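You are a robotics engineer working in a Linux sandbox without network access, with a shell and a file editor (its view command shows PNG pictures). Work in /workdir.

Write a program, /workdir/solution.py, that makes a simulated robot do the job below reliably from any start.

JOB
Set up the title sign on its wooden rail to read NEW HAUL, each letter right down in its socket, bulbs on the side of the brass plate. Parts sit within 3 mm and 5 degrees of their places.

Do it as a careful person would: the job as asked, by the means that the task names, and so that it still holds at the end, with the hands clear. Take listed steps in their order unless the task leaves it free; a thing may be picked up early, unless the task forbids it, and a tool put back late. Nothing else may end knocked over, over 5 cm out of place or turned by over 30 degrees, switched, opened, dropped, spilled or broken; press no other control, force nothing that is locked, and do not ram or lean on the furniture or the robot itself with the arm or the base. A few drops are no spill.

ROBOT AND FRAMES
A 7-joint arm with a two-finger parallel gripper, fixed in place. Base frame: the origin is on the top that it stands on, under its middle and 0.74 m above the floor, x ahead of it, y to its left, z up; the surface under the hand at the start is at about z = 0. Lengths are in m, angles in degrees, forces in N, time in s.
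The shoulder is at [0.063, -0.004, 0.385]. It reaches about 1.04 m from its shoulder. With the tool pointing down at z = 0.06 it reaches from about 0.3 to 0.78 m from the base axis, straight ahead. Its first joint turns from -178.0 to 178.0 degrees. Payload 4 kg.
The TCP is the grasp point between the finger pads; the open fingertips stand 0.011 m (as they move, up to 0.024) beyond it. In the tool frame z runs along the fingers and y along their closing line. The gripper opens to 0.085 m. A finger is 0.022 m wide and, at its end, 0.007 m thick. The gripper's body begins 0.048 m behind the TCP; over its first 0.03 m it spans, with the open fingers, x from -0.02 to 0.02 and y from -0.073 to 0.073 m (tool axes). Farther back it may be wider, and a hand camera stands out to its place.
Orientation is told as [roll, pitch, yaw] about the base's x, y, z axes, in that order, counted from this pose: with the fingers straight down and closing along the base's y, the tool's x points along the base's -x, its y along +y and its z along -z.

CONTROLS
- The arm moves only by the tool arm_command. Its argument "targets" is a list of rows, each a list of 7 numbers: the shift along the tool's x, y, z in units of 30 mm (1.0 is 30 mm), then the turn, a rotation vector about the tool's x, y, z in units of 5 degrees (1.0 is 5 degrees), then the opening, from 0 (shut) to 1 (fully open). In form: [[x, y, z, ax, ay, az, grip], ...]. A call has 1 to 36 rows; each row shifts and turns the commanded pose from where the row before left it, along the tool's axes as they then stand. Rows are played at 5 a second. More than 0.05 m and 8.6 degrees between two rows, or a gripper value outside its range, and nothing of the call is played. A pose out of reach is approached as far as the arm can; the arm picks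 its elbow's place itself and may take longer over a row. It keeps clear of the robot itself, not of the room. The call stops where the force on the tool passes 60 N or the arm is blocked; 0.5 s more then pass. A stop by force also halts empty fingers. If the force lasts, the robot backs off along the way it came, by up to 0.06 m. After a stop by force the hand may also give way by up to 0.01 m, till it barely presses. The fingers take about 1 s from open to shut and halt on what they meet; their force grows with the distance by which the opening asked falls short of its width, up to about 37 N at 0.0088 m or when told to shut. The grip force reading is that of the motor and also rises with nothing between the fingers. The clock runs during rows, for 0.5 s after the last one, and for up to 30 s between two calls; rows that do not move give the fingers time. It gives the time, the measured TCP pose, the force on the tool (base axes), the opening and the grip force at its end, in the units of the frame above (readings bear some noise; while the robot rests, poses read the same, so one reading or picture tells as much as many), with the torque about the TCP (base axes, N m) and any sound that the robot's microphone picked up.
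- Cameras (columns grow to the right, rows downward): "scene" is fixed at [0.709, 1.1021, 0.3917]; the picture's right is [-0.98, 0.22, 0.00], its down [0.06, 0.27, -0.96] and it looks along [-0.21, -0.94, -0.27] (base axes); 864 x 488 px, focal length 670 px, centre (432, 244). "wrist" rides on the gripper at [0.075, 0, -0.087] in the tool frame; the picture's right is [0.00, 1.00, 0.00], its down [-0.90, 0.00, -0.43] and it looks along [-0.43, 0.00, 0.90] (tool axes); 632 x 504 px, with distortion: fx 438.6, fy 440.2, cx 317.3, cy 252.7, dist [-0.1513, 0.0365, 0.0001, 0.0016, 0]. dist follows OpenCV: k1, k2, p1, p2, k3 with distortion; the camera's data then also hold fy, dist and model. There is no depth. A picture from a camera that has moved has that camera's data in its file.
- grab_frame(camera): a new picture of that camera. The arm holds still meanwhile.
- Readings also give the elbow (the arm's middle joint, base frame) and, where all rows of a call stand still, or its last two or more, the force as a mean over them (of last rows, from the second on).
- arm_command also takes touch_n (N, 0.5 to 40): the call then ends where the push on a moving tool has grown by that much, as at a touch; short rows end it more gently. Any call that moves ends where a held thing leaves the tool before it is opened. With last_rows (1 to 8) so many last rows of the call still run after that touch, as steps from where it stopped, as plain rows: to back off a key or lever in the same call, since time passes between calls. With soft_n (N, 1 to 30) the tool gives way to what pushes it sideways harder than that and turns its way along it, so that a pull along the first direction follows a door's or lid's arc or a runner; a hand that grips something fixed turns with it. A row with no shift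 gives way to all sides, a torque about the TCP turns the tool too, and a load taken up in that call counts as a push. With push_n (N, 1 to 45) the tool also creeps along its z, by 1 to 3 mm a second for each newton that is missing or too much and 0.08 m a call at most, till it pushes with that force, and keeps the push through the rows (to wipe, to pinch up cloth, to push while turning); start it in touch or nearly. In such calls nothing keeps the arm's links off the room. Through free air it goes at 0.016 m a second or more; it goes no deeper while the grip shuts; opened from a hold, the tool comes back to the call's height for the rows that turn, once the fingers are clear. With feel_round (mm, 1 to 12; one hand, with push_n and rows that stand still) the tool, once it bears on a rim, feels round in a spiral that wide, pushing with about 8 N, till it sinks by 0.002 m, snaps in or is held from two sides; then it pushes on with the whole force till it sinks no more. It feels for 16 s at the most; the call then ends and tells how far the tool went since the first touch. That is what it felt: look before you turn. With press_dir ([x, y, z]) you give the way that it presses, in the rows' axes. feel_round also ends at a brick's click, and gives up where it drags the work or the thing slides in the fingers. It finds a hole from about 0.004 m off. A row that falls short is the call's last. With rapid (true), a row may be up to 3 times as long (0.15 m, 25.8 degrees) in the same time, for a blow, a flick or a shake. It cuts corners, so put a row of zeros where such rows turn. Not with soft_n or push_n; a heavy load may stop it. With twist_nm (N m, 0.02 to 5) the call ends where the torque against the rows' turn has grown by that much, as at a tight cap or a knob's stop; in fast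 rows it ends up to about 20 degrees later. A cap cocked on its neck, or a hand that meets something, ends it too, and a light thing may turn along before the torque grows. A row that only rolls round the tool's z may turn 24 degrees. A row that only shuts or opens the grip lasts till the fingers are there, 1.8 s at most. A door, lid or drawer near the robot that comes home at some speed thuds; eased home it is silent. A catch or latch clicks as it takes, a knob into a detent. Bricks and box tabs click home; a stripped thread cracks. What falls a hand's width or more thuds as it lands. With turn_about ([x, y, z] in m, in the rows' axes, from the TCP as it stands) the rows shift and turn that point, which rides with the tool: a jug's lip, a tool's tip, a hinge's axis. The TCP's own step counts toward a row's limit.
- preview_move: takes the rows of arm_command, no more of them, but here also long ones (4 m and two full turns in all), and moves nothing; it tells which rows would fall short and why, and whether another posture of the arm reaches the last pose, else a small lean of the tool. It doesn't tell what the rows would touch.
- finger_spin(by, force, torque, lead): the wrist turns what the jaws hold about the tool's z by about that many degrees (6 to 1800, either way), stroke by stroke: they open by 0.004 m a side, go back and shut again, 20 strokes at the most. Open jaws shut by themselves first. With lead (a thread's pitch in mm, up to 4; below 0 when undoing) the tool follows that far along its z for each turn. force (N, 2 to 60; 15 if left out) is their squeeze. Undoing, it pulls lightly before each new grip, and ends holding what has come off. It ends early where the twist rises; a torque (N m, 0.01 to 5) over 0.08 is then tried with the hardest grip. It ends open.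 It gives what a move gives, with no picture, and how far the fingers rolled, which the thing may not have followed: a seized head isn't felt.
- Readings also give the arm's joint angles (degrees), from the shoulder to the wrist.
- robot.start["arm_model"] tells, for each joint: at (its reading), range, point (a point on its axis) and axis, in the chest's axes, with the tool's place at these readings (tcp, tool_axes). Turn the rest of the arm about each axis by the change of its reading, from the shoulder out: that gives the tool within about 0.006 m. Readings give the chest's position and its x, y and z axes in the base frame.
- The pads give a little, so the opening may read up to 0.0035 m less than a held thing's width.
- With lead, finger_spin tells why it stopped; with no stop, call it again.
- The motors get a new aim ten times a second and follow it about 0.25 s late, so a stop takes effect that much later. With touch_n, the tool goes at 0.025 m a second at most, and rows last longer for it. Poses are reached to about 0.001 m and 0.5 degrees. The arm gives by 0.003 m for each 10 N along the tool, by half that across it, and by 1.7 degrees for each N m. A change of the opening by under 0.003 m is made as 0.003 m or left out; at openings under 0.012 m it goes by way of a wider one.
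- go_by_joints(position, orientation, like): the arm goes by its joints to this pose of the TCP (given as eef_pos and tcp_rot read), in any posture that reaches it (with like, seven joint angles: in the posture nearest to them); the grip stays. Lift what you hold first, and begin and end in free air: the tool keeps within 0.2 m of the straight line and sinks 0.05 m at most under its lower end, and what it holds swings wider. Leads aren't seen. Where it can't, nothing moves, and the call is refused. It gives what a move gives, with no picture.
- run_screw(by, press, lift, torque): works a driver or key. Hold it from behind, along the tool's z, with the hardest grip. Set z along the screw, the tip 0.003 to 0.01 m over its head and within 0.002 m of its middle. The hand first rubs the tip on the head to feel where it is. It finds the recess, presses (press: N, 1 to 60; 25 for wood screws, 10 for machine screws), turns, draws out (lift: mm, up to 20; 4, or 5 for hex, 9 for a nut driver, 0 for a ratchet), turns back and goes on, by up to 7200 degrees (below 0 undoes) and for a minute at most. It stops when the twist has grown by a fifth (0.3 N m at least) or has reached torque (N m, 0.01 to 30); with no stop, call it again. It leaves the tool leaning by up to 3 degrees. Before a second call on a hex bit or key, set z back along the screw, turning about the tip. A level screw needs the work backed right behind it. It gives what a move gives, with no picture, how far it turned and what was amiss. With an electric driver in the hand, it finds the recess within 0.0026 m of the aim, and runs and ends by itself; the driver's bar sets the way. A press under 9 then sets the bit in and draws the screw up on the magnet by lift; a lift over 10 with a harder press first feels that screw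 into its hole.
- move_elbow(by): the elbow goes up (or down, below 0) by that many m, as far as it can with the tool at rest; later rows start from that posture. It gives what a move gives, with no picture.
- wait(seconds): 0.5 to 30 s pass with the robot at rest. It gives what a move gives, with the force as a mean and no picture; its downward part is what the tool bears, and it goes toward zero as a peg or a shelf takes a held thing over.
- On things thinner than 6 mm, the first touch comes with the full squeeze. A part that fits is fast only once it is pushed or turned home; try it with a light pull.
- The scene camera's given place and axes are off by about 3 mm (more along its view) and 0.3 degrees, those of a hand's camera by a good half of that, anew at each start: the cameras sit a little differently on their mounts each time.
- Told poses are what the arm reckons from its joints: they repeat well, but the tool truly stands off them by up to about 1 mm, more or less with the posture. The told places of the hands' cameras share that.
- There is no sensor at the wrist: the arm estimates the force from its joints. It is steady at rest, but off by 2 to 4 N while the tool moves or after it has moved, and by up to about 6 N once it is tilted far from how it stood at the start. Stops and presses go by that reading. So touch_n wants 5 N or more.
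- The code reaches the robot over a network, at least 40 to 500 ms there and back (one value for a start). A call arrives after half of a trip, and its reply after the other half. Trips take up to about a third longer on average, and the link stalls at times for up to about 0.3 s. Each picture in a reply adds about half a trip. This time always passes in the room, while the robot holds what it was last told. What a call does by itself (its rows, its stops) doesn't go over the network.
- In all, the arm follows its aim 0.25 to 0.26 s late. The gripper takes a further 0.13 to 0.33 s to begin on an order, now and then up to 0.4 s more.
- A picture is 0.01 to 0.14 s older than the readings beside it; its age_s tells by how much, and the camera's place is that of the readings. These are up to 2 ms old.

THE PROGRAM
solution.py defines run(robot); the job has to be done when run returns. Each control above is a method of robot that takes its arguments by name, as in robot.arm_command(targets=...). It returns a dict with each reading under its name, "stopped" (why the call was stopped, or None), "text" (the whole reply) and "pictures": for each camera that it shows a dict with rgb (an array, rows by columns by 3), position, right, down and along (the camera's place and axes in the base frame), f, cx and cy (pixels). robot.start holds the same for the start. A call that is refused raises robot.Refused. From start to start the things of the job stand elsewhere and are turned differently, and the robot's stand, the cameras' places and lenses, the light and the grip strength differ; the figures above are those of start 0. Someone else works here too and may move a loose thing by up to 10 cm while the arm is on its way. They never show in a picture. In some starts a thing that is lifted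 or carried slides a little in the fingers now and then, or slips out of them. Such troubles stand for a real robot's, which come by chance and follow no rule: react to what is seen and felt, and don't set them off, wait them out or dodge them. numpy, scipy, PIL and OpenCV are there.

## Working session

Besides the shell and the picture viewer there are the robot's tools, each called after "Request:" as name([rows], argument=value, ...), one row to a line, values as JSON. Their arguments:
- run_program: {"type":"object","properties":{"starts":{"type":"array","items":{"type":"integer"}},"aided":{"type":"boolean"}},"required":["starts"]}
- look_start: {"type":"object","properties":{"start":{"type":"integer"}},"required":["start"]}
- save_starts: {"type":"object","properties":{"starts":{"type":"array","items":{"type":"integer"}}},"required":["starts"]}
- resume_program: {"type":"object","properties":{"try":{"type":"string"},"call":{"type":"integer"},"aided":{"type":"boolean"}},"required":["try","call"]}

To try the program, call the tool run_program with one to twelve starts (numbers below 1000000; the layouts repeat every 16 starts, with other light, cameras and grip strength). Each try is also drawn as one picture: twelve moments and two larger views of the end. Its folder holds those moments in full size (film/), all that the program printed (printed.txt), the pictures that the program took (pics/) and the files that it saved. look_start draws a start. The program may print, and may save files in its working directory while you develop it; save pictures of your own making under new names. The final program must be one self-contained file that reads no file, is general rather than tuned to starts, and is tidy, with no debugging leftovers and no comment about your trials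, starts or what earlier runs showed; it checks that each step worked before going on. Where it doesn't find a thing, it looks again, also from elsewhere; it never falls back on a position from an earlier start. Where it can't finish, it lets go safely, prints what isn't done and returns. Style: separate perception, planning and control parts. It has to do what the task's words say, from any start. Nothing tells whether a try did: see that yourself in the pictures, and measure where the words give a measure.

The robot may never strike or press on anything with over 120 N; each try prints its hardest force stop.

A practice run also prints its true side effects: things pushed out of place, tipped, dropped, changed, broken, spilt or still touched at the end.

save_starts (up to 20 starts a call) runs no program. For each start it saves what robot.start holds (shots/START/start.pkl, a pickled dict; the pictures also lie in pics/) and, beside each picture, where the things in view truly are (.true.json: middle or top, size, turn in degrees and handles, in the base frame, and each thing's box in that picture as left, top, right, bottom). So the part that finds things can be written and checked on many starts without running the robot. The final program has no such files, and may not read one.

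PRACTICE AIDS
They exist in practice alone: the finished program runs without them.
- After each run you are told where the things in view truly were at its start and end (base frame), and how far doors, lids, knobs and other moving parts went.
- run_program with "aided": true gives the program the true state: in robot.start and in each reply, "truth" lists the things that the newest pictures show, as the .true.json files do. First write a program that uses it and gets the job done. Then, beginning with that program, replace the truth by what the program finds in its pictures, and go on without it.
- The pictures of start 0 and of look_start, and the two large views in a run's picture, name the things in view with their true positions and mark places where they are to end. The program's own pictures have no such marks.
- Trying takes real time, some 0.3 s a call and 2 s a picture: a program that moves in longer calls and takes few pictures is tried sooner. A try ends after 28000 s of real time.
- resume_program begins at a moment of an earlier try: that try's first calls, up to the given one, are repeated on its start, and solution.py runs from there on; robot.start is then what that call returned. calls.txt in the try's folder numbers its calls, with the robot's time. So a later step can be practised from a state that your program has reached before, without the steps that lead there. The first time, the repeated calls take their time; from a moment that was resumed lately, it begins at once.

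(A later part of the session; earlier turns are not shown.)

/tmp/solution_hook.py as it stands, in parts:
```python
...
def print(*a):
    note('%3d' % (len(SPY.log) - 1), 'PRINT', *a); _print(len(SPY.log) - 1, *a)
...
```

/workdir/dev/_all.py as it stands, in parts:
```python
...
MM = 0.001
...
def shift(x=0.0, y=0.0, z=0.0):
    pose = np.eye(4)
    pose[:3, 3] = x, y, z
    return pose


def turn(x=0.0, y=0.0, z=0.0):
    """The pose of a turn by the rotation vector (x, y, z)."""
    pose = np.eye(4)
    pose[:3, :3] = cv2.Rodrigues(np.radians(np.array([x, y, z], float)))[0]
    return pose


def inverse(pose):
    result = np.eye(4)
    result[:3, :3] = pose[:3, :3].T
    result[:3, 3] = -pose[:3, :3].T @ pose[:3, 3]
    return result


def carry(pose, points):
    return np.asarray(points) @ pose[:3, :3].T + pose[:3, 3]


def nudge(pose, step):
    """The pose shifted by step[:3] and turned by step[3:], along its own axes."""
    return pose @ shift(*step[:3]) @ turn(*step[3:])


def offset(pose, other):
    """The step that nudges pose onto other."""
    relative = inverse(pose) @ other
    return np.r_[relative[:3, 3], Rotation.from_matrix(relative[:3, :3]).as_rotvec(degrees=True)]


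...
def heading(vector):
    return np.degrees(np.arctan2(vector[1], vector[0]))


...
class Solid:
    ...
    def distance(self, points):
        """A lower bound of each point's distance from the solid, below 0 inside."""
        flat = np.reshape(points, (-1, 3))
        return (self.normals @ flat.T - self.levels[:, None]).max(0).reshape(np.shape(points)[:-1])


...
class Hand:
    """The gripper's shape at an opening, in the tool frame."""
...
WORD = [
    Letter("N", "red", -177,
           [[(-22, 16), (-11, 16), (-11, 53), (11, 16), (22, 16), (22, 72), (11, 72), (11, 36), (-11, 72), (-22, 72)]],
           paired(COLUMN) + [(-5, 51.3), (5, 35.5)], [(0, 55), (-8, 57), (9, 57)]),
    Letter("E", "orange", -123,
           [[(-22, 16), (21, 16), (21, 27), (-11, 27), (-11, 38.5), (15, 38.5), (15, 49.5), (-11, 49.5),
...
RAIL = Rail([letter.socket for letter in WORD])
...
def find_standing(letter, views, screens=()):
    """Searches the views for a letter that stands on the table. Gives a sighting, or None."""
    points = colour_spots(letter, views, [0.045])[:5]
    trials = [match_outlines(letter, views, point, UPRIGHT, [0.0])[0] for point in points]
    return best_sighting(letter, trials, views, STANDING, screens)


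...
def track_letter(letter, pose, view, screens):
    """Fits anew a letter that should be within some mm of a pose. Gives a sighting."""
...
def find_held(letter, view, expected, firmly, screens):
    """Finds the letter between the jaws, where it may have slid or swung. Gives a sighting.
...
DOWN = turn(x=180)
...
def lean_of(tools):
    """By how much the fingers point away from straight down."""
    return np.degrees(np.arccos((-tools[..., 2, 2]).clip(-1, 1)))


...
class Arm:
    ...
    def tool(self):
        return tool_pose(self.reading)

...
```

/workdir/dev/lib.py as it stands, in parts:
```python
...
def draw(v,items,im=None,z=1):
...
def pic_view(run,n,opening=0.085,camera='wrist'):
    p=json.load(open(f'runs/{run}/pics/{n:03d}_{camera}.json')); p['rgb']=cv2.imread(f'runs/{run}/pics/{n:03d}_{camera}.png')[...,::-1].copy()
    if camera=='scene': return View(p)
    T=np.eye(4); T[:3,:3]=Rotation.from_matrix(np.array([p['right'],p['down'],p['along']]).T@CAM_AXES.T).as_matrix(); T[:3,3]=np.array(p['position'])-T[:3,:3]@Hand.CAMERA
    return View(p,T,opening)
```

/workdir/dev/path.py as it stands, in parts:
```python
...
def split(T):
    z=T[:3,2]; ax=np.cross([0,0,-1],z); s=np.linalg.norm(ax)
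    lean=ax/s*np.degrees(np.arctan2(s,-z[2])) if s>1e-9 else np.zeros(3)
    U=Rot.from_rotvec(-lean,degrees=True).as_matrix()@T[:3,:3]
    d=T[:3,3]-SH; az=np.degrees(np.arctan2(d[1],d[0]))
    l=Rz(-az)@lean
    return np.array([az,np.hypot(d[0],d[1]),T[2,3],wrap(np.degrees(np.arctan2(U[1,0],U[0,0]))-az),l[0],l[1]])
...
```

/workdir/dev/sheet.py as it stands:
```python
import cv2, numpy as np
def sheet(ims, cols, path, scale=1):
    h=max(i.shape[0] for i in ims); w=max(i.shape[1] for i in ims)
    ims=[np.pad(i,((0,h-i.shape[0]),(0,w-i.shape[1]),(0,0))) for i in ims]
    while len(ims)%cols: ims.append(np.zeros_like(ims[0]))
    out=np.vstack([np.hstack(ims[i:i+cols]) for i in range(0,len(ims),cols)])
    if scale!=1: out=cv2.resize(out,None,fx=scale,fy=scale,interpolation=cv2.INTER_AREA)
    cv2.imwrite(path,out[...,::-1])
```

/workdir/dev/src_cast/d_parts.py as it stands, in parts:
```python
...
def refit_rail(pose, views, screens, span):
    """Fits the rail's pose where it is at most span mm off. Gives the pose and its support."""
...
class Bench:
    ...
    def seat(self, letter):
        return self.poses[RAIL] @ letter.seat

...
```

View /workdir/v/sheet.png

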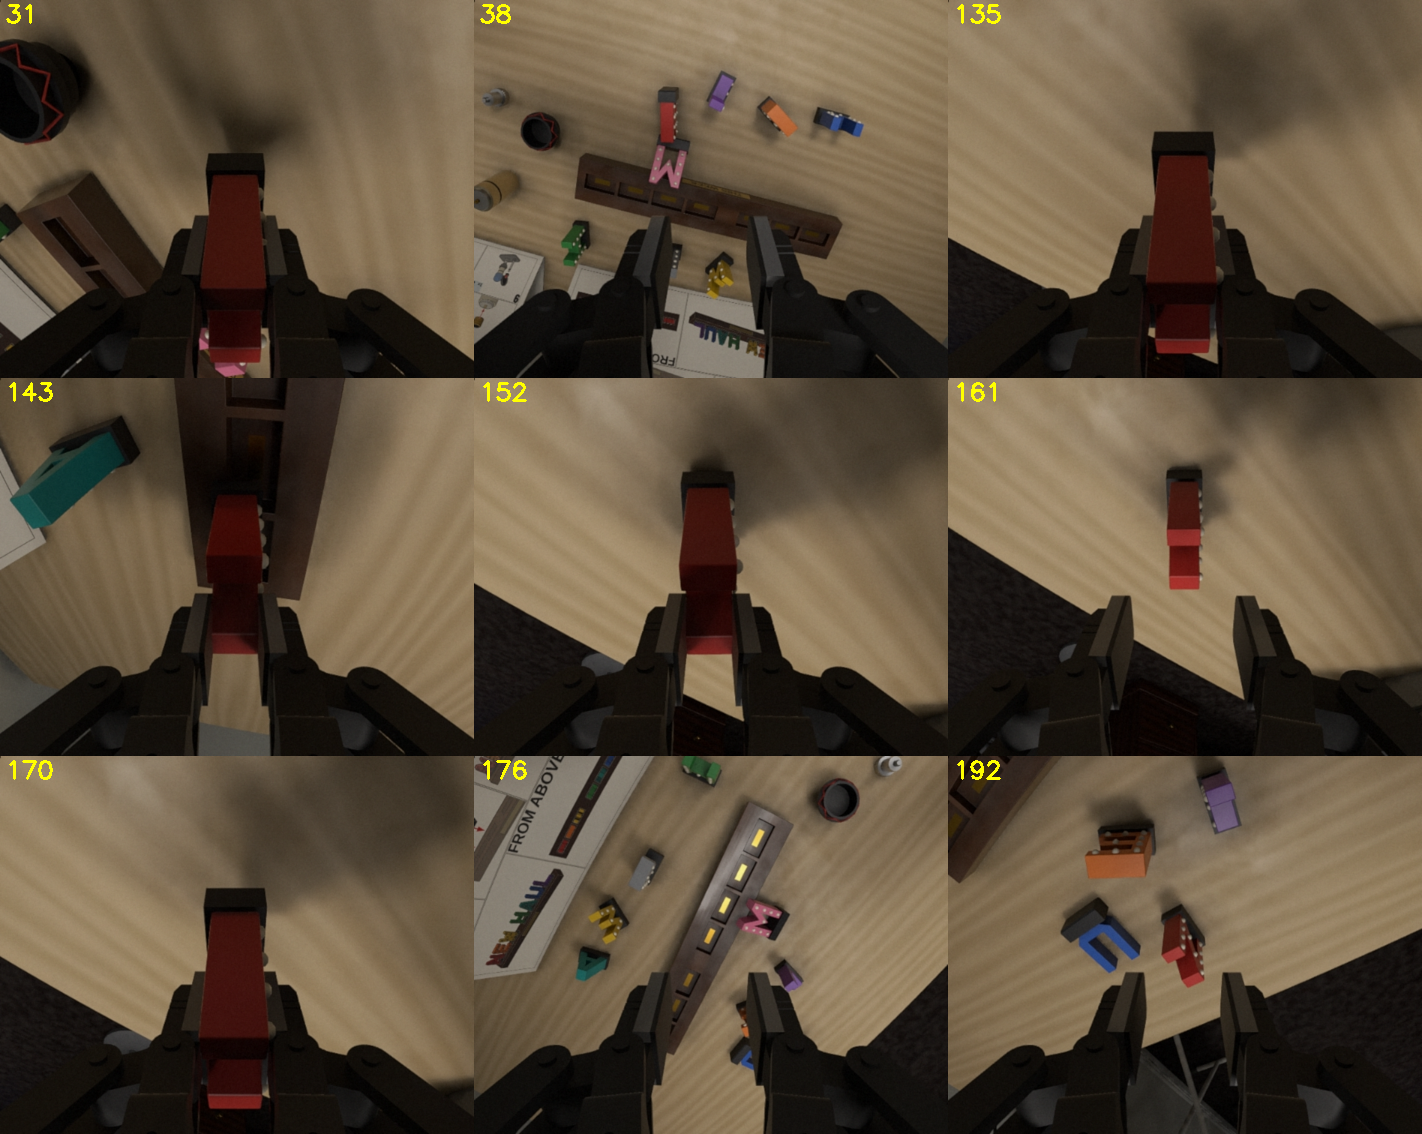

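```bash
cd /workdir && wc -l src/*.py && sed -n '/^# Planning/,/^def plan_route/p' solution.py | sed -n 1,470p
```

```text
   139 src/a_geometry.py
   111 src/b_models.py
   313 src/c_perception.py
   503 src/d_parts.py
   462 src/e_planning.py
   161 src/f_control.py
   350 src/g_job.py
  2039 total
# Planning: what the arm can reach and where the hand has room
# ======================================================================================

DOWN = turn(x=180)
SHOULDER = np.array([0.06, 0.0, 0.385])
UPPER_ARM, FOREARM, WRIST_TO_TCP = 0.4208, 0.3143, 0.3095
LEAST_SPAN, MOST_SPAN = 0.275, 0.718
SAFE_HEIGHT, RUN_UP = 0.34, 0.1


def excess(value, free, worst):
    """0 up to free, rising to 1 at worst."""
    return np.square(np.maximum((value - free) / (worst - free), 0))


def arm_shape(tools):
    """Wrist and elbow, counted from the shoulder, for tool poses with the elbow up."""
    wrist = tools[..., :3, 3] - WRIST_TO_TCP * tools[..., :3, 2] - SHOULDER
    span, along = np.linalg.norm(wrist, axis=-1, keepdims=True), unit(wrist)
    out = (UPPER_ARM ** 2 - FOREARM ** 2 + span ** 2) / (2 * span)
    up = np.sqrt(np.maximum(UPPER_ARM ** 2 - out ** 2, 0))
    return wrist, out * along + up * unit((0, 0, 1) - along * along[..., 2:])


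def lean_of(tools):
    """By how much the fingers point away from straight down."""
    return np.degrees(np.arccos((-tools[..., 2, 2]).clip(-1, 1)))


def leaning(tools):
    return np.where(lean_of(tools) < 69, excess(lean_of(tools), 50, 63), np.inf)


def strain(tools):
    """How awkward tool poses are for the arm; infinite where it can't take them."""
    wrist, elbow = arm_shape(tools)
    span, forearm, fingers = np.linalg.norm(wrist, axis=-1), unit(wrist - elbow), tools[..., :3, 2]
    aside = unit(np.cross((0, 0, 1), wrist))
    bend = np.degrees(np.arccos((forearm * fingers).sum(-1).clip(-1, 1)))
    twist = np.degrees(np.abs(np.arctan2((fingers * aside).sum(-1), (fingers * np.cross(aside, forearm)).sum(-1))))
    cost = (excess(span, 0.69, MOST_SPAN) + excess(span, 0.33, LEAST_SPAN) + excess(bend, 98, 113)
            + excess(bend, 30, 12) + excess(twist, 40, 80) + leaning(tools))
    return np.where((span > LEAST_SPAN) & (span < MOST_SPAN) & (bend < 113) & (twist < 100), cost, np.inf)


def within_reach(tool):
    """The pose, drawn in or pushed out as far as the arm's span requires."""
    wrist = arm_shape(tool)[0]
    least, most = np.sqrt(np.maximum(np.square([LEAST_SPAN + MM, MOST_SPAN - MM]) - wrist[2] ** 2, 0))
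    radius = np.hypot(*wrist[:2])
    return shift(*unit(wrist[:2]) * (np.clip(radius, least, most) - radius)) @ tool


@lru_cache(maxsize=None)
def hand_shape(opening):
    return Hand(min(opening, Hand.FULL_OPENING)).surface


def crowding(bench, points, without=None):
    """How near points of the hand come to other things; infinite where they would touch."""
    if points[:, 2].min() < 1.5 * MM:
        return np.inf
    gaps = bench.gaps(points[points[:, 2] < 0.14], without).min(1, initial=np.inf)
    room = bench.clutter.room(points).min()
    if np.any(gaps < 0.5 * MM) or room < -10 * MM:
        return np.inf
    return excess(gaps, 8 * MM, 0).sum() + excess(room, 18 * MM, 0)


def way_in(tool, opening):
    """The points that the hand sweeps as it comes to a pose along its own axis."""
    backs = np.linspace(0, RUN_UP, 6 if lean_of(tool) > 12 else 1)
    return (carry(tool, hand_shape(opening)) - np.outer(backs, tool[:3, 2])[:, None]).reshape(-1, 3)


def cheapest(floors, surcharge):
    """The index and the sum with the least floors[index] + surcharge(index); surcharges are 0 or more."""
    best = None, np.inf
    for index in np.argsort(floors):
        if floors[index] >= best[1]:
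            break
        best = min(best, (index, floors[index] + surcharge(index)), key=lambda entry: entry[1])
    return best


# ======================================================================================
# Planning: ways through the air and places to look from
# ======================================================================================

def to_polar(tool):
    """Azimuth, radius, height, the hand's spin and its lean, as the arm's joints see them."""
    reach, fingers = tool[:3, 3] - SHOULDER, tool[:3, 2]
    azimuth = heading(reach)
    lean = unit(np.cross((0, 0, -1), fingers)) * lean_of(tool)
    spin = heading((turn(*-lean) @ tool)[:3, 0]) - azimuth
    return np.array([azimuth, np.hypot(*reach[:2]), tool[2, 3], wrap(spin), *carry(turn(z=-azimuth), lean)[:2]])


def from_polar(azimuth, radius, height, spin, *lean):
    return shift(*SHOULDER[:2]) @ turn(z=azimuth) @ shift(radius, 0, height) @ turn(*lean) @ turn(z=spin) @ DOWN


class Airspace:
    """Where the hand and its load can pass with a margin, and what a letter would meet if it fell."""
    MARGIN, RAMP = 25 * MM, 30 * MM
    SCATTER = np.concatenate([circle(radius) for radius in (0.25, 0.5, 0.75, 1.0)])

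    def __init__(self, bench):
        self.grid, tops = bench.clutter.grid, np.float32(bench.tops())
        disc = cv2.getStructuringElement(cv2.MORPH_ELLIPSE, (2 * round(self.MARGIN / self.grid.cell) + 1,) * 2)
        self.floor = np.minimum(cv2.dilate(tops, disc) + self.MARGIN, SAFE_HEIGHT)
        clutter = cv2.dilate(np.uint8(bench.clutter.heights() > 15 * MM), disc)
        self.harm = np.maximum(clutter, 0.1 * (self.floor > self.MARGIN + 15 * MM))

    def shortfall(self, tools, shape):
        """By how much each tool pose must be lifted for a shape in the tool frame to pass there."""
        points = shape @ np.swapaxes(tools[:, :3, :3], 1, 2) + tools[:, None, :3, 3]
        return (self.grid.read(self.floor, points) - points[..., 2]).max(1)

    def hazard(self, points):
        """How likely a letter that falls from each point is to hit the clutter, leave the table or jam."""
        reach = np.maximum(1.1 * points[:, 2] - 25 * MM, 30 * MM)
        return self.grid.read(self.harm, points[:, None] + reach[:, None, None] * self.SCATTER).mean(1) * reach / 0.04

    def exposure(self, route):
        """The hazard along a route, weighted by the time that the load spends on each part of it."""
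        rows = [max(np.divide(apart(a, b), (30 * MM, 6))) + apart(a, b)[0] / 0.1 for a, b in zip(route, route[1:])]
        points = np.array(route)[:, :3, 3]
        return (self.hazard((points[1:] + points[:-1]) / 2) + 0.1) @ rows

    def lifted(self, steps, shape):
        """The poses of polar steps, lifted where a shape needs it, with ramps before and after."""
        steps, numbers = steps.copy(), np.arange(len(steps))
        for _ in range(2):
            route = np.array([within_reach(from_polar(*step)) for step in steps])
            needed = np.maximum(steps[:, 2], ndimage.maximum_filter1d(steps[:, 2] + self.shortfall(route, shape), 3))
            steps[:, 2] = np.max(needed - self.RAMP * np.abs(numbers - numbers[:, None]), axis=1)
        return [within_reach(from_polar(*step)) for step in steps]


def plan_route(bench, start, wrist_angle, goal, shape, loaded):
# Planning: grasps and where to take a letter
# ======================================================================================

@dataclass
class Grasp:
    """Tool poses in the letter's frame: as the jaws begin to shut, and once they have squared the letter."""
    approach: np.ndarray
    hold: np.ndarray
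    width: float
    opening: float
    cost: float


@lru_cache(maxsize=None)
def grasps_of(letter):
    """Pinches by the two faces and, for a letter that has fallen, by the foot or by top and bottom."""
    grasps, pads = [], Hand(letter.THICKNESS).pieces[0]

    def add(anchor, tilt, spins, backs, width, gaps, cost, rolls=(0,)):
        for spin, back, gap, roll in itertools.product(spins, backs, gaps, rolls):
            hold = shift(*anchor) @ tilt @ DOWN @ turn(z=spin) @ shift(z=-back * MM)
            if width > letter.THICKNESS or carry(hold, pads)[:, 2].min() > letter.FOOT_HEIGHT + 3 * MM:
                extra = 0.005 * (back - backs[0]) ** 2 + 0.1 * abs(roll)
                grasps.append(Grasp(hold @ turn(x=roll), hold, width, width + gap * MM, cost + extra))

    for (rank, (x, z)), pitch in itertools.product(enumerate(letter.grips), np.r_[-30:30:5, 30:330:15, -53, 53]):
        add((x, 0, z), turn(y=pitch), (0, 180), (0, 7, 14), letter.THICKNESS, (22, 13), 0.1 * rank,
            (0, -5, 5, -10, 10, -14, 14) if abs(pitch) <= 30 else (0,))
    for tilt in range(-180, 180, 9):
        add((0, 0, 12 * MM), turn(x=tilt), (-90, 90), (15, 17, 19, 21), letter.FOOT_LENGTH, (20, 13, 8), 0.5)
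    for x, pitch in itertools.product((-12 * MM, 12 * MM), range(45, 316, 15)):
        add((x, 0, 12 * MM), turn(y=pitch), (0, 180), (11, 16, 21), letter.FOOT_WIDTH, (18, 10), 0.6)
    for tilt in range(0, 360, 15):
        add((letter.grips[0][0], 0, 36 * MM), turn(z=tilt) @ turn(x=90), (0, 180), (7, 11), letter.HEIGHT, (11,), 1.5)
    return grasps


def release_opening(width):
    return min(width + 12 * MM, Hand.FULL_OPENING)


@lru_cache(maxsize=None)
def lying_attitudes(letter):
    """How a letter comes to rest on its back, its front and each of its sides."""
    def height(attitude):
        return -carry(attitude, letter.corners - letter.MIDDLE)[:, 2].min()

    return [min((turn(*axis * angle) for angle in range(86, 130)), key=height) for axis in circle(1, 90)]


def parking_spots(bench, letter, near):
    """Points on open table within easy reach, well off its edge and not far from a point, each with a cost."""
    spots = np.array([from_polar(azimuth, radius, 5 * MM, 0)[:3, 3]
                      for azimuth in range(-120, 121, 3) for radius in np.arange(0.39, 0.64, 0.025)])
    rims = spots[:, None] + np.r_[circle(25 * MM), circle(50 * MM)]
    costs = excess(bench.room(rims, letter).min(1), 35 * MM, 15 * MM) + np.linalg.norm(spots - near, axis=1)
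    costs += Airspace(bench).hazard(spots + (0, 0, 0.17))
    chosen = []
    for spot, cost in zip(spots[np.argsort(costs)], np.sort(costs) - costs.min()):
        if len(chosen) < 6 and all(np.linalg.norm(spot - other) > 0.07 for other, _ in chosen):
            chosen.append((spot, cost))
    return chosen


def parking_goals(letter, spots, attitude):
    return [(resting(letter, spot, turn(z=yaw) @ attitude), cost) for spot, cost in spots for yaw in range(0, 360, 30)]


def laying_goals(bench, letter, spots, attitude):
    """Goals for a letter in a lying attitude; their costs include that of standing it up from there."""
    def is_feasible(grasp):
        shape, flat = hand_shape(grasp.width), resting(letter, np.zeros(3), attitude)
        return all((pose @ grasp.hold)[2, 2] < -0.4 and carry(pose @ grasp.hold, shape)[:, 2].min() > 2 * MM
                   for pose in (flat, np.eye(4)))

    grasps = list(filter(is_feasible, grasps_of(letter)))
    holds = np.array([grasp.hold for grasp in grasps]).reshape(-1, 4, 4)
    standing = [grasp.cost for grasp in grasps] + leaning(holds) + slanting(holds)
    for pose, cost in parking_goals(letter, spots, attitude):
        floors = strain(pose @ holds) + standing
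        _, raising = cheapest(np.where(floors < standing.min(initial=np.inf) + 1.5, floors, np.inf),
                              lambda index: crowding(bench, way_in(pose @ holds[index], grasps[index].opening), letter))
        if raising < np.inf:
            yield pose, cost + raising


def goal_sets(bench, letter, near):
    """Where to take a letter, as lists of (pose, cost) pairs in order of progress.

    First comes its socket, then upright on the open table, and last lying there or tipped on one end
    of its foot, so that it settles upright.
    """
    yield [(bench.seat(letter), 0.0)]
    spots = parking_spots(bench, letter, near)
    yield parking_goals(letter, spots, np.eye(4))
    tipped = [(pose, cost + 2) for tip in (-20, 20) for pose, cost in parking_goals(letter, spots, turn(y=tip))]
    lying = [goal for attitude in lying_attitudes(letter) for goal in laying_goals(bench, letter, spots, attitude)]
    yield tipped + lying


def slanting(holds):
    """A letter is safest in a hand that comes straight from its top."""
    return 0.4 * excess(holds[:, 2, 2], -1, -0.955).clip(0, 1)


def putting_costs(goals, holds, seating):
    """The cost of each hold at each goal. A socket wants a steep hand with its camera over the free sockets."""
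    poses, costs = map(np.array, zip(*goals))
    costs = costs + strain(poses @ holds[:, None]) + slanting(holds)[:, None]
    if seating:
        leans = lean_of(holds)
        costs += np.where(leans < 36, excess(leans, 0, 24) + 2.5 * (holds[:, 0, 0] < 0), np.inf)[:, None]
    return costs


def best_goal(bench, letter, goals, costs, hold, width, slack=0.0):
    """The pose of the cheapest goal at which the hand has room to let go, or None, and its cost."""
    shape = hand_shape(release_opening(width))
    index, cost = cheapest(costs, lambda each: crowding(bench, carry(shift(z=slack) @ goals[each][0] @ hold, shape),
                                                        letter))
    return None if index is None else goals[index][0], cost


@dataclass
class Transfer:
    grasp: Grasp = None
    goal: np.ndarray = None
    cost: float = np.inf
    seating: bool = False


def best_transfer(bench, letter, goals, seating, shunned):
    """The cheapest grasp that fits both where the letter is and at one of the goals."""
    pose, grasps = bench.poses[letter], grasps_of(letter)
    picks = pose @ np.array([grasp.approach for grasp in grasps])
    picking = strain(picks) + [grasp.cost for grasp in grasps]
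    for tool in shunned:
        picking += 1.5 * np.exp(-(np.square(picks - tool)[:, :3] / (0.3, 0.3, 0.3, 2e-4)).sum((1, 2)))
    usable = np.flatnonzero(np.isfinite(picking))
    if not len(usable) or not goals:
        return Transfer()
    putting = putting_costs(goals, np.array([grasps[index].hold for index in usable]), seating)
    chosen = {}

    def surcharge(row):
        grasp, tool = grasps[usable[row]], picks[usable[row]]
        if carry(tool, hand_shape(grasp.width))[:, 2].min() < 1.5 * MM:
            return np.inf
        cost = crowding(bench, way_in(tool, grasp.opening))
        if cost == np.inf:
            return cost
        chosen[row], at_goal = best_goal(bench, letter, goals, putting[row], grasp.hold, grasp.width)
        return cost + at_goal - putting[row].min()

    row, cost = cheapest(picking[usable] + putting.min(1), surcharge)
    return Transfer() if row is None else Transfer(grasps[usable[row]], chosen[row], cost, seating)


def is_tight(bench, letter, grasp):
    """Whether the hand would all but touch something else as it takes a letter."""
    return crowding(bench, way_in(bench.poses[letter] @ grasp.approach, grasp.opening), letter) > 0.5


def plan_transfer(bench, letter, shunned, lays):
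    """Straight to the socket, or by way of the open table where no good grasp fits at both ends.

    A fallen letter that is hard to stand up is first laid down another way, the less readily the more lays it has had.
    """
    detour = 1.5
    sets = goal_sets(bench, letter, bench.poses[letter][:3, 3])
    seats = next(sets)
    direct = best_transfer(bench, letter, seats, True, shunned)
    if direct.cost < detour + 1:
        return direct
    parking = best_transfer(bench, letter, next(sets), False, shunned)
    if not is_upright(bench.poses[letter]) and parking.cost > detour:
        laying = best_transfer(bench, letter, next(sets), False, shunned)
        if laying.cost + lays < min(direct.cost, parking.cost):
            return laying
    if parking.grasp is None or direct.grasp is None:
        return parking if parking.grasp else direct
    later = replace(bench, poses={**bench.poses, letter: parking.goal})
    onward = best_transfer(later, letter, seats, True, ())
    return direct if direct.cost < parking.cost + detour + onward.cost else parking


def plan_put(bench, letter, tool, hold, width, seating):
    """Where a letter can go as it is held. Gives the goal and whether that is the socket, or None.

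    On the table it may be let go a few mm short, should the fingertips touch down first.
    """
    for rank, goals in enumerate(goal_sets(bench, letter, tool[:3, 3])):
        if goals and (rank or seating):
            costs = putting_costs(goals, hold[None], not rank)[0]
            goal, _ = best_goal(bench, letter, goals, costs, hold, width, 5 * MM if rank else 0)
            if goal is not None:
                return goal, not rank
    return None


def plan_drag(bench, letter):
    """How to draw a fallen letter into the open with the shut fingertips on its foot.

    Gives the tool's pose in the letter's frame and the shift along the table, or None.
    """
    pose, foot = bench.poses[letter], letter.foot
    face, centre = np.argmax(foot.normals @ pose[2, :3]), foot.corners.mean(0)
    spot = carry(pose, centre + foot.normals[face] * (foot.levels[face] - foot.normals[face] @ centre))
    outline = carry(pose, letter.corners) + (0, 0, 8 * MM)
    about = np.r_[outline[::3], spot + circle(30 * MM), spot + circle(55 * MM)]
    moves = np.concatenate([np.zeros((1, 3))] + [circle(length, 15) for length in np.arange(0.02, 0.13, 0.02)])
    cramp = (excess(bench.room(about + moves[:, None], letter).clip(0, None), 35 * MM, 0).mean(1)
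             + 0.2 * excess(np.abs(np.linalg.norm((spot + moves)[:, :2], axis=1) - 0.52), 0.15, 0.3))
    ways = np.linspace(0, 1, 9)[:, None, None] * moves
    least = bench.room(outline + ways[:, :, None], letter).min(2)
    grazing = excess(least.min(0), min(least[0, 0], 5 * MM), min(least[0, 0], 0) - 4 * MM)
    helpful = (grazing < 1) & (cramp < cramp[0] - 0.02)
    merit = np.where(helpful, cramp + 0.2 * grazing + 0.5 * np.linalg.norm(moves, axis=1), np.inf)
    presses = np.array([shift(*spot) @ lean @ turn(z=spin) @ DOWN @ shift(z=-Hand(0).tip) for spin in range(0, 360, 30)
                        for lean in [np.eye(4)] + [turn(*axis) for size in (12, 25, 40) for axis in circle(size, 60)]])
    for index in np.argsort(merit)[:min(8, np.isfinite(merit).sum())]:
        floors = strain(presses) + strain(shift(*moves[index]) @ presses) + 4 * (1 + presses[:, 2, 2])
        best, cost = cheapest(floors, lambda each: crowding(bench, np.concatenate(
            [way_in(presses[each], 0), *carry(presses[each], hand_shape(0)) + ways[2::2, index, None]]), letter))
        if cost < 3:
            return inverse(pose) @ presses[best], moves[index]
    return None


class Entry:
    """A way into a socket that forgives a millimetre or two, as letter poses counted from the seat.

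    The letter is tilted so that one corner of its foot goes in first, well inside the walls. That
    corner is slid into the socket's corner, and the letter is set upright there.
    """
    ROLL, PITCH, DEPTH = 10.0, 5.0, 3.2 * MM

    def __init__(self, end, side, inset, overshoot):
        signs = np.array([end, side])
        corner = signs * (Letter.FOOT_LENGTH, Letter.FOOT_WIDTH) / 2
        walls = np.array([RAIL.SOCKET_LENGTH, RAIL.SOCKET_WIDTH]) / 2
        angles = np.array([self.PITCH, self.ROLL])

        def corner_at(gap, depth, tilt):
            gaps = gap + self.DEPTH * np.tan(np.radians(angles * tilt))
            return (shift(*signs * (walls - gaps), RAIL.SOCKET_DEPTH - depth) @ turn(x=-side * self.ROLL * tilt)
                    @ turn(y=end * self.PITCH * tilt) @ shift(*-corner))

        self.low, self.inside = corner_at(inset, -10 * MM, 1), corner_at(inset, self.DEPTH, 1)
        self.righting = [corner_at(-overshoot, self.DEPTH, tilt) for tilt in (1, 1, 0.75, 0.5, 0.25, 0)]
        self.centred = shift(z=RAIL.SOCKET_DEPTH - self.DEPTH - MM)


def plan_entry(bench, letter, hold, attempt):
    """The entry by the corner that suits the arm best; each new attempt allows for more error."""
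    allowance = 0.7 * attempt * MM
    entries = [Entry(end, side, 2 * MM + allowance, 0.6 * MM + allowance) for end in (1, -1) for side in (-1, 1)]
    tools = np.array([bench.seat(letter) @ entry.inside @ hold for entry in entries])
    floors = np.minimum(strain(tools), 9) + (0, 0.1, 0.6, 0.7)
    shape = hand_shape(letter.THICKNESS)
    return entries[cheapest(floors, lambda index: min(crowding(bench, carry(tools[index], shape), letter), 20))[0]]


def plan_standoff(bench, tool, shape):
    """The lowest place over or beside a tool pose at a socket that can be reached without a close look."""
    along = bench.poses[RAIL][:3, 0]
    tools = np.array([shift(*along * x * MM) @ tool for x in (0, 32, 40, -32, -40)])
    lifts = Airspace(bench).shortfall(tools, shape).clip(0, None)
    best = np.argmax(lifts < lifts.min() + 12 * MM)
    return shift(z=lifts[best]) @ tools[best]


# ======================================================================================
# Control
# ======================================================================================

ROW_UNITS = np.array([0.03, 0.03, 0.03, 5, 5, 5])
BRISK, STEADY, SLOW, GENTLE = (45 * MM, 8.0), (30 * MM, 6.0), (8 * MM, 3.0), (2 * MM, 1.5)


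class Trouble(Exception):
    """A step didn't go as planned, so what is known of the table may no longer hold."""


class DeadEnd(Trouble):
    """Every way of doing a step has been tried."""


def tool_pose(reading):
    pose = shift(*reading["eef_pos"])
    pose[:3, :3] = Rotation.from_euler("xyz", reading["tcp_rot"], degrees=True).as_matrix() @ np.diag([-1.0, 1.0, -1.0])
    return pose


def in_steps(start, poses, pace):
    """The poses, with more between them so that no step exceeds the pace (m and degrees a row)."""
    steps = []
    for pose in poses:
        whole = offset(start, pose)
        count = max(1, int(np.ceil(max(np.divide(apart(start, pose), pace)))))
        steps += [nudge(start, whole * (number + 1) / count) for number in range(count)]
        start = pose
    return steps


class Arm:
    """The robot's controls in terms of tool poses. A move that fails raises Trouble.

    Rows count from the commanded pose, which isn't told; aim is the running estimate of it.
    """

    def __init__(self, robot):
        self.robot, self.reading = robot, robot.start
        self.aim, self.grip, self.held_width = self.tool, min(1.0, self.opening / Hand.FULL_OPENING), None
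        self.first_view = View(robot.start["pictures"]["wrist"], self.tool, self.opening)
        self.camera_error = np.zeros(3)

    @property
    def tool(self):
        return tool_pose(self.reading)

    @property
    def opening(self):
        return self.reading["gripper_width"]

    @property
    def wrist_angle(self):
        return self.reading["joint angles"][-1]
```

```bash
cd /workdir && cat > dev/chk.py <<'EOF'
from lib import *
U=np.array([1e3,1e3,1e3,1,1,1]); L=WORD[-1]; N=WORD[0]
hold=nudge(DOWN,np.array([-29.2e-3,0,-78e-3,0,31.8,0]))
for dz in (0,3,5,7,9):
    T=L.seat@shift(z=dz*MM)@hold
    pads=Hand(0.018).pieces[0]; pts=np.concatenate([np.linspace(a,b,30) for a in pads for b in pads])
    p=carry(inverse(WORD[-2].seat)@T,pts); p[:,1]=0
    print('89: L %d mm over its seat: pad to U, seen from the front: %.1f mm'%(dz,1e3*min(s.distance(p).min() for s in WORD[-2].strokes)))
rail=shift(.551,.16)@turn(z=-134.2)
for f in sorted(glob.glob('runs/040_start108/pics/*wrist.json'))[-26:]:
    n=int(f.split('/')[-1][:3]); v=pic_view('040_start108',n,0.017); T=inverse(rail@L.seat)@v.tool
    if abs(T[1,3])<0.004 and T[2,3]<0.1 and abs(T[0,3])<0.05: print('108',n,(T[:3,3]*1e3).round(0),'lean %.0f'%lean_of(T))
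rail=shift(.622,.226)@turn(z=-135)
for n in (38,46,143,176):
    v=pic_view('040_start103',n,0.085 if n!=143 else 0.017)
    cand=[refit_rail(r,[v],(),6) for r in (rail,shift(.596,.251)@turn(z=-125))]
    print('103',n,[(offset(rail,r)*U).round(0).tolist()+[round(s,2)] for r,s in cand])
EOF
python dev/chk.py; sed -n '/^class Sighting/,/^def find_held/p;/^class Clutter/,$p' src/d_parts.py
```

```text
89: L 0 mm over its seat: pad to U, seen from the front: -3.6 mm
89: L 3 mm over its seat: pad to U, seen from the front: -2.6 mm
89: L 5 mm over its seat: pad to U, seen from the front: -1.7 mm
89: L 7 mm over its seat: pad to U, seen from the front: -0.9 mm
89: L 9 mm over its seat: pad to U, seen from the front: -0.2 mm
108 292 [-25.   2.  79.] lean 32
108 308 [-24.   2.  78.] lean 32
108 324 [-22.   1.  77.] lean 33
108 340 [-24.   1.  79.] lean 32
108 402 [-12.   1.  55.] lean 5
103 38 [[0.0, 0.0, 1.0, 0.0, 0.0, -0.0, np.float64(0.8)], [1.0, -35.0, 0.0, -0.0, -0.0, 10.0, np.float64(0.3)]]
103 46 [[-0.0, 3.0, 1.0, 0.0, 0.0, -0.0, np.float64(0.7)], [3.0, -35.0, -1.0, -0.0, -0.0, 10.0, np.float64(0.33)]]
103 143 [[1.0, 1.0, 1.0, -0.0, 0.0, -0.0, np.float64(0.63)], [-2.0, -32.0, 0.0, -0.0, 0.0, 9.0, np.float64(0.18)]]
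103 176 [[1.0, -1.0, 0.0, -0.0, 0.0, -0.0, np.float64(0.35)], [-0.0, -34.0, 0.0, -0.0, 0.0, 10.0, np.float64(0.76)]]
class Sighting:
    """A letter's pose and how well pictures bear it out; lead is that over the pose with front and back changed."""
    pose: np.ndarray
    overlap: float
    shown: float
    support: float
    bulbs: float
    lead: float = 0.0

    @property
    def merit(self):
        return self.overlap + 0.5 * self.support + 0.05 * np.tanh(self.bulbs / 6)

    @property
    def good(self):
        """Edges that fit very well make up for a colour that is lost in glare."""
        least_overlap = np.interp(self.support, (0.72, 0.9), (0.75, 0.25))
        return self.shown > 0.25 and self.support > 0.55 and self.overlap > least_overlap


def confirm_letter(letter, pose, views, spread, screens=(), held=False):
    """Fits a pose that is about right. Gives a sighting."""
    pose, support, showings = fit_edges(letter, pose, views, spread, screens, held)
    overlap, shown = agreement(letter, showings, screens, held)
    return Sighting(pose, overlap, shown, support, bulb_evidence(letter, showings, screens))


def settle_front(letter, sighting, views, spread, screens):
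    """Of a sighting and the same with front and back changed, the one that bulbs and outline favour."""
    other = confirm_letter(letter, sighting.pose @ turn(z=180), views, spread, screens)
    lead = sighting.bulbs - other.bulbs + 40 * (sighting.overlap - other.overlap)
    return replace(sighting if lead >= 0 else other, lead=abs(lead))


def best_sighting(letter, trials, views, spread, screens):
    """The best sighting from trial poses, or None. Of nearly equal ones the earliest counts."""
    sightings = [confirm_letter(letter, pose, views, spread, screens) for pose in trials]
    if not sightings:
        return None
    merits = np.array([sighting.merit * min(1.0, sighting.shown / 0.4) for sighting in sightings])
    best = sightings[np.argmax(merits > merits.max() - 0.02)]
    best = settle_front(letter, best, views, spread, screens)
    return best if best.good and best.bulbs > -3 else None


def find_standing(letter, views, screens=()):
    """Searches the views for a letter that stands on the table. Gives a sighting, or None."""
    points = colour_spots(letter, views, [0.045])[:5]
    trials = [match_outlines(letter, views, point, UPRIGHT, [0.0])[0] for point in points]
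    return best_sighting(letter, trials, views, STANDING, screens)


def find_at_socket(letter, seat, views, screens):
    """Looks for a letter in its socket or caught on the rim. Gives a sighting, or None."""
    return best_sighting(letter, [seat @ shift(z=z * MM) for z in (0, 4, 8, 12)], views, ANYHOW * 0.4, screens)


def find_fallen(letter, views, screens=()):
    """Searches the views for a letter that lies, leans or stands on something. Gives a sighting, or None."""
    points = colour_spots(letter, views, [0.015, 0.03, 0.045, 0.06, 0.075])[:2]
    trials = [climb_outline(letter, pose, views, spread_of(1.5, 1.5, 1.5, 4, 4, 4))
              for point in points for attitudes in (FALLEN, LEANING)
              for pose in match_outlines(letter, views, point, attitudes, np.arange(0, 31, 6) * MM)[:4]]
    return best_sighting(letter, trials, views, ANYHOW, screens)


def find_anyhow(letter, seat, views, screens):
    """The best sighting of a letter in any position, or None. The plainer explanation wins a near tie."""
    sightings = (find_at_socket(letter, seat, views, screens), find_standing(letter, views, screens),
                 find_fallen(letter, views, screens))
    merits = [sighting.merit + bonus if sighting else 0 for sighting, bonus in zip(sightings, (0.04, 0.03, 0))]
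    return sightings[np.argmax(merits)]


DRIFTS = nudges(np.linspace(-9, 9, 19), np.linspace(-9, 9, 19), 0, 0, 0, np.linspace(-9, 9, 7))
SLIDES = nudges(np.arange(-10, 10.1, 0.7), 0, np.arange(-8, 20.1, 1.5), 0, np.arange(-16, 16.1, 1.6), 0)


def track_letter(letter, pose, view, screens):
    """Fits anew a letter that should be within some mm of a pose. Gives a sighting."""
    spread = STANDING if is_upright(pose, 3) else ANYHOW * 0.3
    spot = shift(*carry(pose, letter.MIDDLE))
    trials = rank_by_edges(letter, pose, [view], spot @ DRIFTS @ inverse(spot) @ pose, screens)
    return max((confirm_letter(letter, trial, [view], spread, screens) for trial in [pose, *trials[:3]]),
               key=lambda sighting: sighting.merit)


def match_swings(letter, view, in_hand):
    """Poses that explain a view's colours after a large slide or swing in the plane of the pads."""
    middle, axis = carry(in_hand, letter.MIDDLE), np.round(np.abs(in_hand[1, :3]))
    shifts = np.outer(np.arange(-30, 31, 2) * MM, view.tool[:3, 0])
    for depth in np.array([-12, 0, 12, 24, 36]) * MM:
        centre = view.tool @ shift(*middle + (0, 0, depth))
        patch = Patch(view, letter, centre[:3, 3], held=True)
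        poses = [centre @ turn(y=swing) @ shift(*-middle) @ in_hand for swing in range(-90, 91, 9)]
        scores = np.array([patch.shifted_scores(pose, shifts) for pose in poses])
        for row in np.argsort(-scores.max(1))[:3]:
            pose = shift(*shifts[scores[row].argmax()]) @ poses[row]
            yield climb_outline(letter, pose, [view], np.r_[MM, MM, MM, 2 * axis], held=True)


def find_held(letter, view, expected, firmly, screens):
class Clutter:
    """How high unknown things may stand: whatever no picture has shown bare table through."""
    LAYER, LAYERS, SLOPE, FAR = 10 * MM, 44, 2.0, 40 * MM

    def __init__(self, centre):
        self.grid = Grid(centre, 1.4, 5 * MM)
        self.levels = np.full((self.grid.count,) * 2, self.LAYERS, np.uint8)
        self.paper = np.zeros_like(self.levels)
        self._room = None

    def carve(self, view):
        light = np.log(cv2.GaussianBlur(view.image.sum(2), (0, 0), 1.2) + 30)
        even, lit = np.hypot(*np.gradient(light)) < 0.045, view.image.max(2) > 0.57 * view.level
        table = cv2.erode(np.uint8((view.kinds == TABLE) & even & lit), np.ones((3, 3), np.uint8))
        table = large_patches(table, (0.07 * view.focal / view.eye[2]) ** 2)
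        for level in range(self.LAYERS):
            bare = view.from_above(table, self.grid, level * self.LAYER) > 0
            self.levels[bare & (self.levels > level)] = level
        paper = np.uint8((view.kinds == OTHER) & (view.image.min(2) > 0.5 * view.level))
        self.paper |= view.from_above(large_patches(paper, 6000), self.grid, 0.0)
        self._room = None

    def footprint(self, part, pose, margin):
        corners = carry(pose, np.concatenate([solid.corners for solid in part.hull]))
        free = paint(np.ones_like(self.levels), [self.grid.index(corners)], 0)
        return cv2.distanceTransform(free, cv2.DIST_L2, 5) * self.grid.cell <= margin

    def explain(self, part, pose):
        """Takes a known part out of the clutter."""
        self.levels[self.footprint(part, pose, 11 * MM)] = 0
        self._room = None

    def block(self, point, radius):
        """Takes the table round a point to be occupied to a letter's height."""
        rim = self.grid.index(point + circle(radius))
        disc = paint(np.zeros_like(self.levels), [rim], round(Letter.HEIGHT / self.LAYER))
        self.levels, self._room = np.maximum(self.levels, disc), None

    def heights(self):
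        """Leaflets are taken to lean back from their foot, and other large things from a hand's height."""
        taken = np.uint8(ndimage.binary_opening(self.levels > 0, np.ones((2, 2))))
        large = cv2.morphologyEx(taken, cv2.MORPH_OPEN, cv2.getStructuringElement(cv2.MORPH_ELLIPSE, (15, 15)))
        depth = cv2.distanceTransform(taken, cv2.DIST_L2, 5) * self.grid.cell
        upright = np.where(cv2.dilate(self.paper & large, np.ones((9, 9), np.uint8)), 0.0, 0.1)
        limit = np.where(cv2.dilate(large, np.ones((7, 7), np.uint8)), upright + self.SLOPE * depth, 0.16)
        return np.minimum(self.levels * self.LAYER, limit) * taken

    def room(self, points):
        """Each point's distance from the clutter, up to FAR; below 0 inside it."""
        if self._room is None:
            heights, layers = self.heights(), []
            for level in range(self.LAYERS):
                free = np.uint8(heights <= level * self.LAYER + MM)
                beside = cv2.distanceTransform(free, cv2.DIST_L2, 5) - cv2.distanceTransform(1 - free, cv2.DIST_L2, 5)
                layers.append((beside * self.grid.cell).clip(-self.FAR, self.FAR))
            self._room = np.array(layers)
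            for below in range(1, 5):
                over = np.hypot(np.array(layers[:-below]).clip(0, None), (below - 0.5) * self.LAYER)
                self._room[below:] = np.minimum(self._room[below:], over)
        column, row = np.moveaxis(self.grid.index(points), -1, 0)
        return ndimage.map_coordinates(self._room, [points[..., 2] / self.LAYER, row, column], order=1, mode="nearest")

    def strangers(self, view, parts, point, radius):
        """Whether a view shows a thing near a point that neither the clutter nor the parts account for."""
        slack = round(4 * MM * view.scale(point))
        hulls = np.array([carry(pose, solid.corners) for part, pose in parts for solid in part.hull])
        known = np.uint8(view.cover(hulls))
        for level in range(15):
            mapping = view.mapping(self.grid, level * self.LAYER)
            known |= cv2.warpPerspective(np.uint8(self.levels > level), mapping, view.size)
        known = cv2.dilate(known, np.ones((2 * slack + 1,) * 2, np.uint8))
        strange = np.uint8(~np.isin(view.kinds, (TABLE, DARK, HIDDEN)) & (known == 0))
        rows, columns = np.nonzero(ndimage.binary_opening(view.from_above(strange, self.grid, 0.03), np.ones((3, 3))))
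        return np.sum(np.linalg.norm(self.grid.point(rows, columns) - point[:2], axis=1) < radius) > 12


@dataclass
class Bench:
    """What the pictures have told: the clutter, and the poses of the rail and the letters."""
    clutter: Clutter
    poses: dict = field(default_factory=dict)

    def parts(self, without=None):
        return [(part, pose) for part, pose in self.poses.items() if part is not without]

    def note(self, part, pose):
        self.poses[part] = pose
        self.clutter.explain(part, pose)

    def note_rail(self, pose):
        """The letters that sit in the rail go with it."""
        riders = [letter for letter in WORD if self.is_seated(letter)]
        self.note(RAIL, levelled(pose))
        for letter in riders:
            self.note(letter, self.seat(letter))

    def seat(self, letter):
        return self.poses[RAIL] @ letter.seat

    def is_seated(self, letter):
        return RAIL in self.poses and letter in self.poses and np.allclose(self.poses[letter], self.seat(letter))

    def gaps(self, points, without=None):
        """The distance of each point from each part; the first axis counts the parts."""
        return np.array([np.min([solid.distance(carry(inverse(pose), points)) for solid in part.hull], axis=0)
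                         for part, pose in self.parts(without)]).reshape(len(self.parts(without)), *points.shape[:-1])

    def room(self, points, without=None):
        """The distance of each point from the nearest part or clutter."""
        return np.minimum(self.clutter.room(points), self.gaps(points, without).min(0, initial=np.inf))

    def tops(self):
        """The height of the parts and the clutter at each cell of the clutter's grid."""
        layers = [self.clutter.footprint(part, pose, 0) * carry(pose, part.hull[-1].corners)[:, 2].max()
                  for part, pose in self.parts()]
        return np.max([self.clutter.heights(), *layers], axis=0)
```

```bash
cd /workdir && cat > dev/chk.py <<'EOF'
from lib import *
U=np.array([1e3,1e3,1e3,1,1,1]); N=WORD[0]; run='040_start103'
rail=shift(.622,.226)@turn(z=-135)
first=pic_view(run,0)
def view(n,o=0.017):
    v=pic_view(run,n,o); return v
v=view(129,0.04); s=find_standing(N,[view(126,0.04),v]) ; 
v0=view(135)
if s is None:
    spot=v0.tool[:3,3]*(1,1,0)
    s=max((track_letter(N,shift(*spot)@turn(z=heading(v0.tool[:3,0])+a)@shift(x*MM),v,()) for a in (0,180) for x in (-10,0,10)),key=lambda s:s.merit)
print('stand',(offset(np.eye(4),s.pose)*U).round(0),s.support)
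hold=inverse(s.pose)@shift(z=-0.04)@v0.tool; measured=False; ims=[]
for n in (135,143,152):
    v=view(n); s=find_held(N,v,v.tool@inverse(hold),measured,[(RAIL,rail)])
    if s.good: hold,measured=inverse(s.pose)@v.tool,True
    print(n,'tool in seat',(carry(inverse(rail@N.seat),v.tool[:3,3])*1e3).round(0),'lean %.0f'%lean_of(v.tool),'hold',(offset(DOWN,inverse(s.pose)@v.tool)*U).round(0),'sup %.2f ov %.2f'%(s.support,s.overlap),s.good,'lowest %.0f'%(1e3*carry(s.pose,N.corners)[:,2].min()), 'in seat',(offset(rail@N.seat,s.pose)*U).round(0))
    ims.append(draw(v,[(N,s.pose)])[100:560,200:520])
cv2.imwrite('v/sheet.png',np.hstack(ims)[...,::-1])
EOF
python dev/chk.py; grep -l "move_elbow" runs/0[34]*/calls.txt | wc -l; ls runs/040_start103/film
```

```text
stand [ 351.  263.    0.    0.    0. -180.] 0.9366666666666666
135 tool in seat [ 345. -217.   76.] lean 15 hold [  2.  -1. -55.  24.   0. 178.] sup 0.89 ov 1.00 True lowest 39 in seat [ 342. -217.   21.   -0.    0.  -45.]
143 tool in seat [33. -7. 99.] lean 23 hold [-18.  -2. -78.  64.  -0. 168.] sup 0.38 ov 0.99 False lowest 29 in seat [ 46.   9.  21. -33. -15. 174.]
152 tool in seat [ 295. -261.   73.] lean 15 hold [  9.  -2. -83.  20.  -0. 179.] sup 0.70 ov 1.00 True lowest 7 in seat [ 290. -258.  -10.   -1.   -2.  -45.]
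31
00_0s.png
01_55s.png
02_118s.png
03_204s.png
04_328s.png
05_546s.png
06_740s.png
07_1074s.png
08_1197s.png
09_1367s.png
10_1601s.png
11_1842s.png
```

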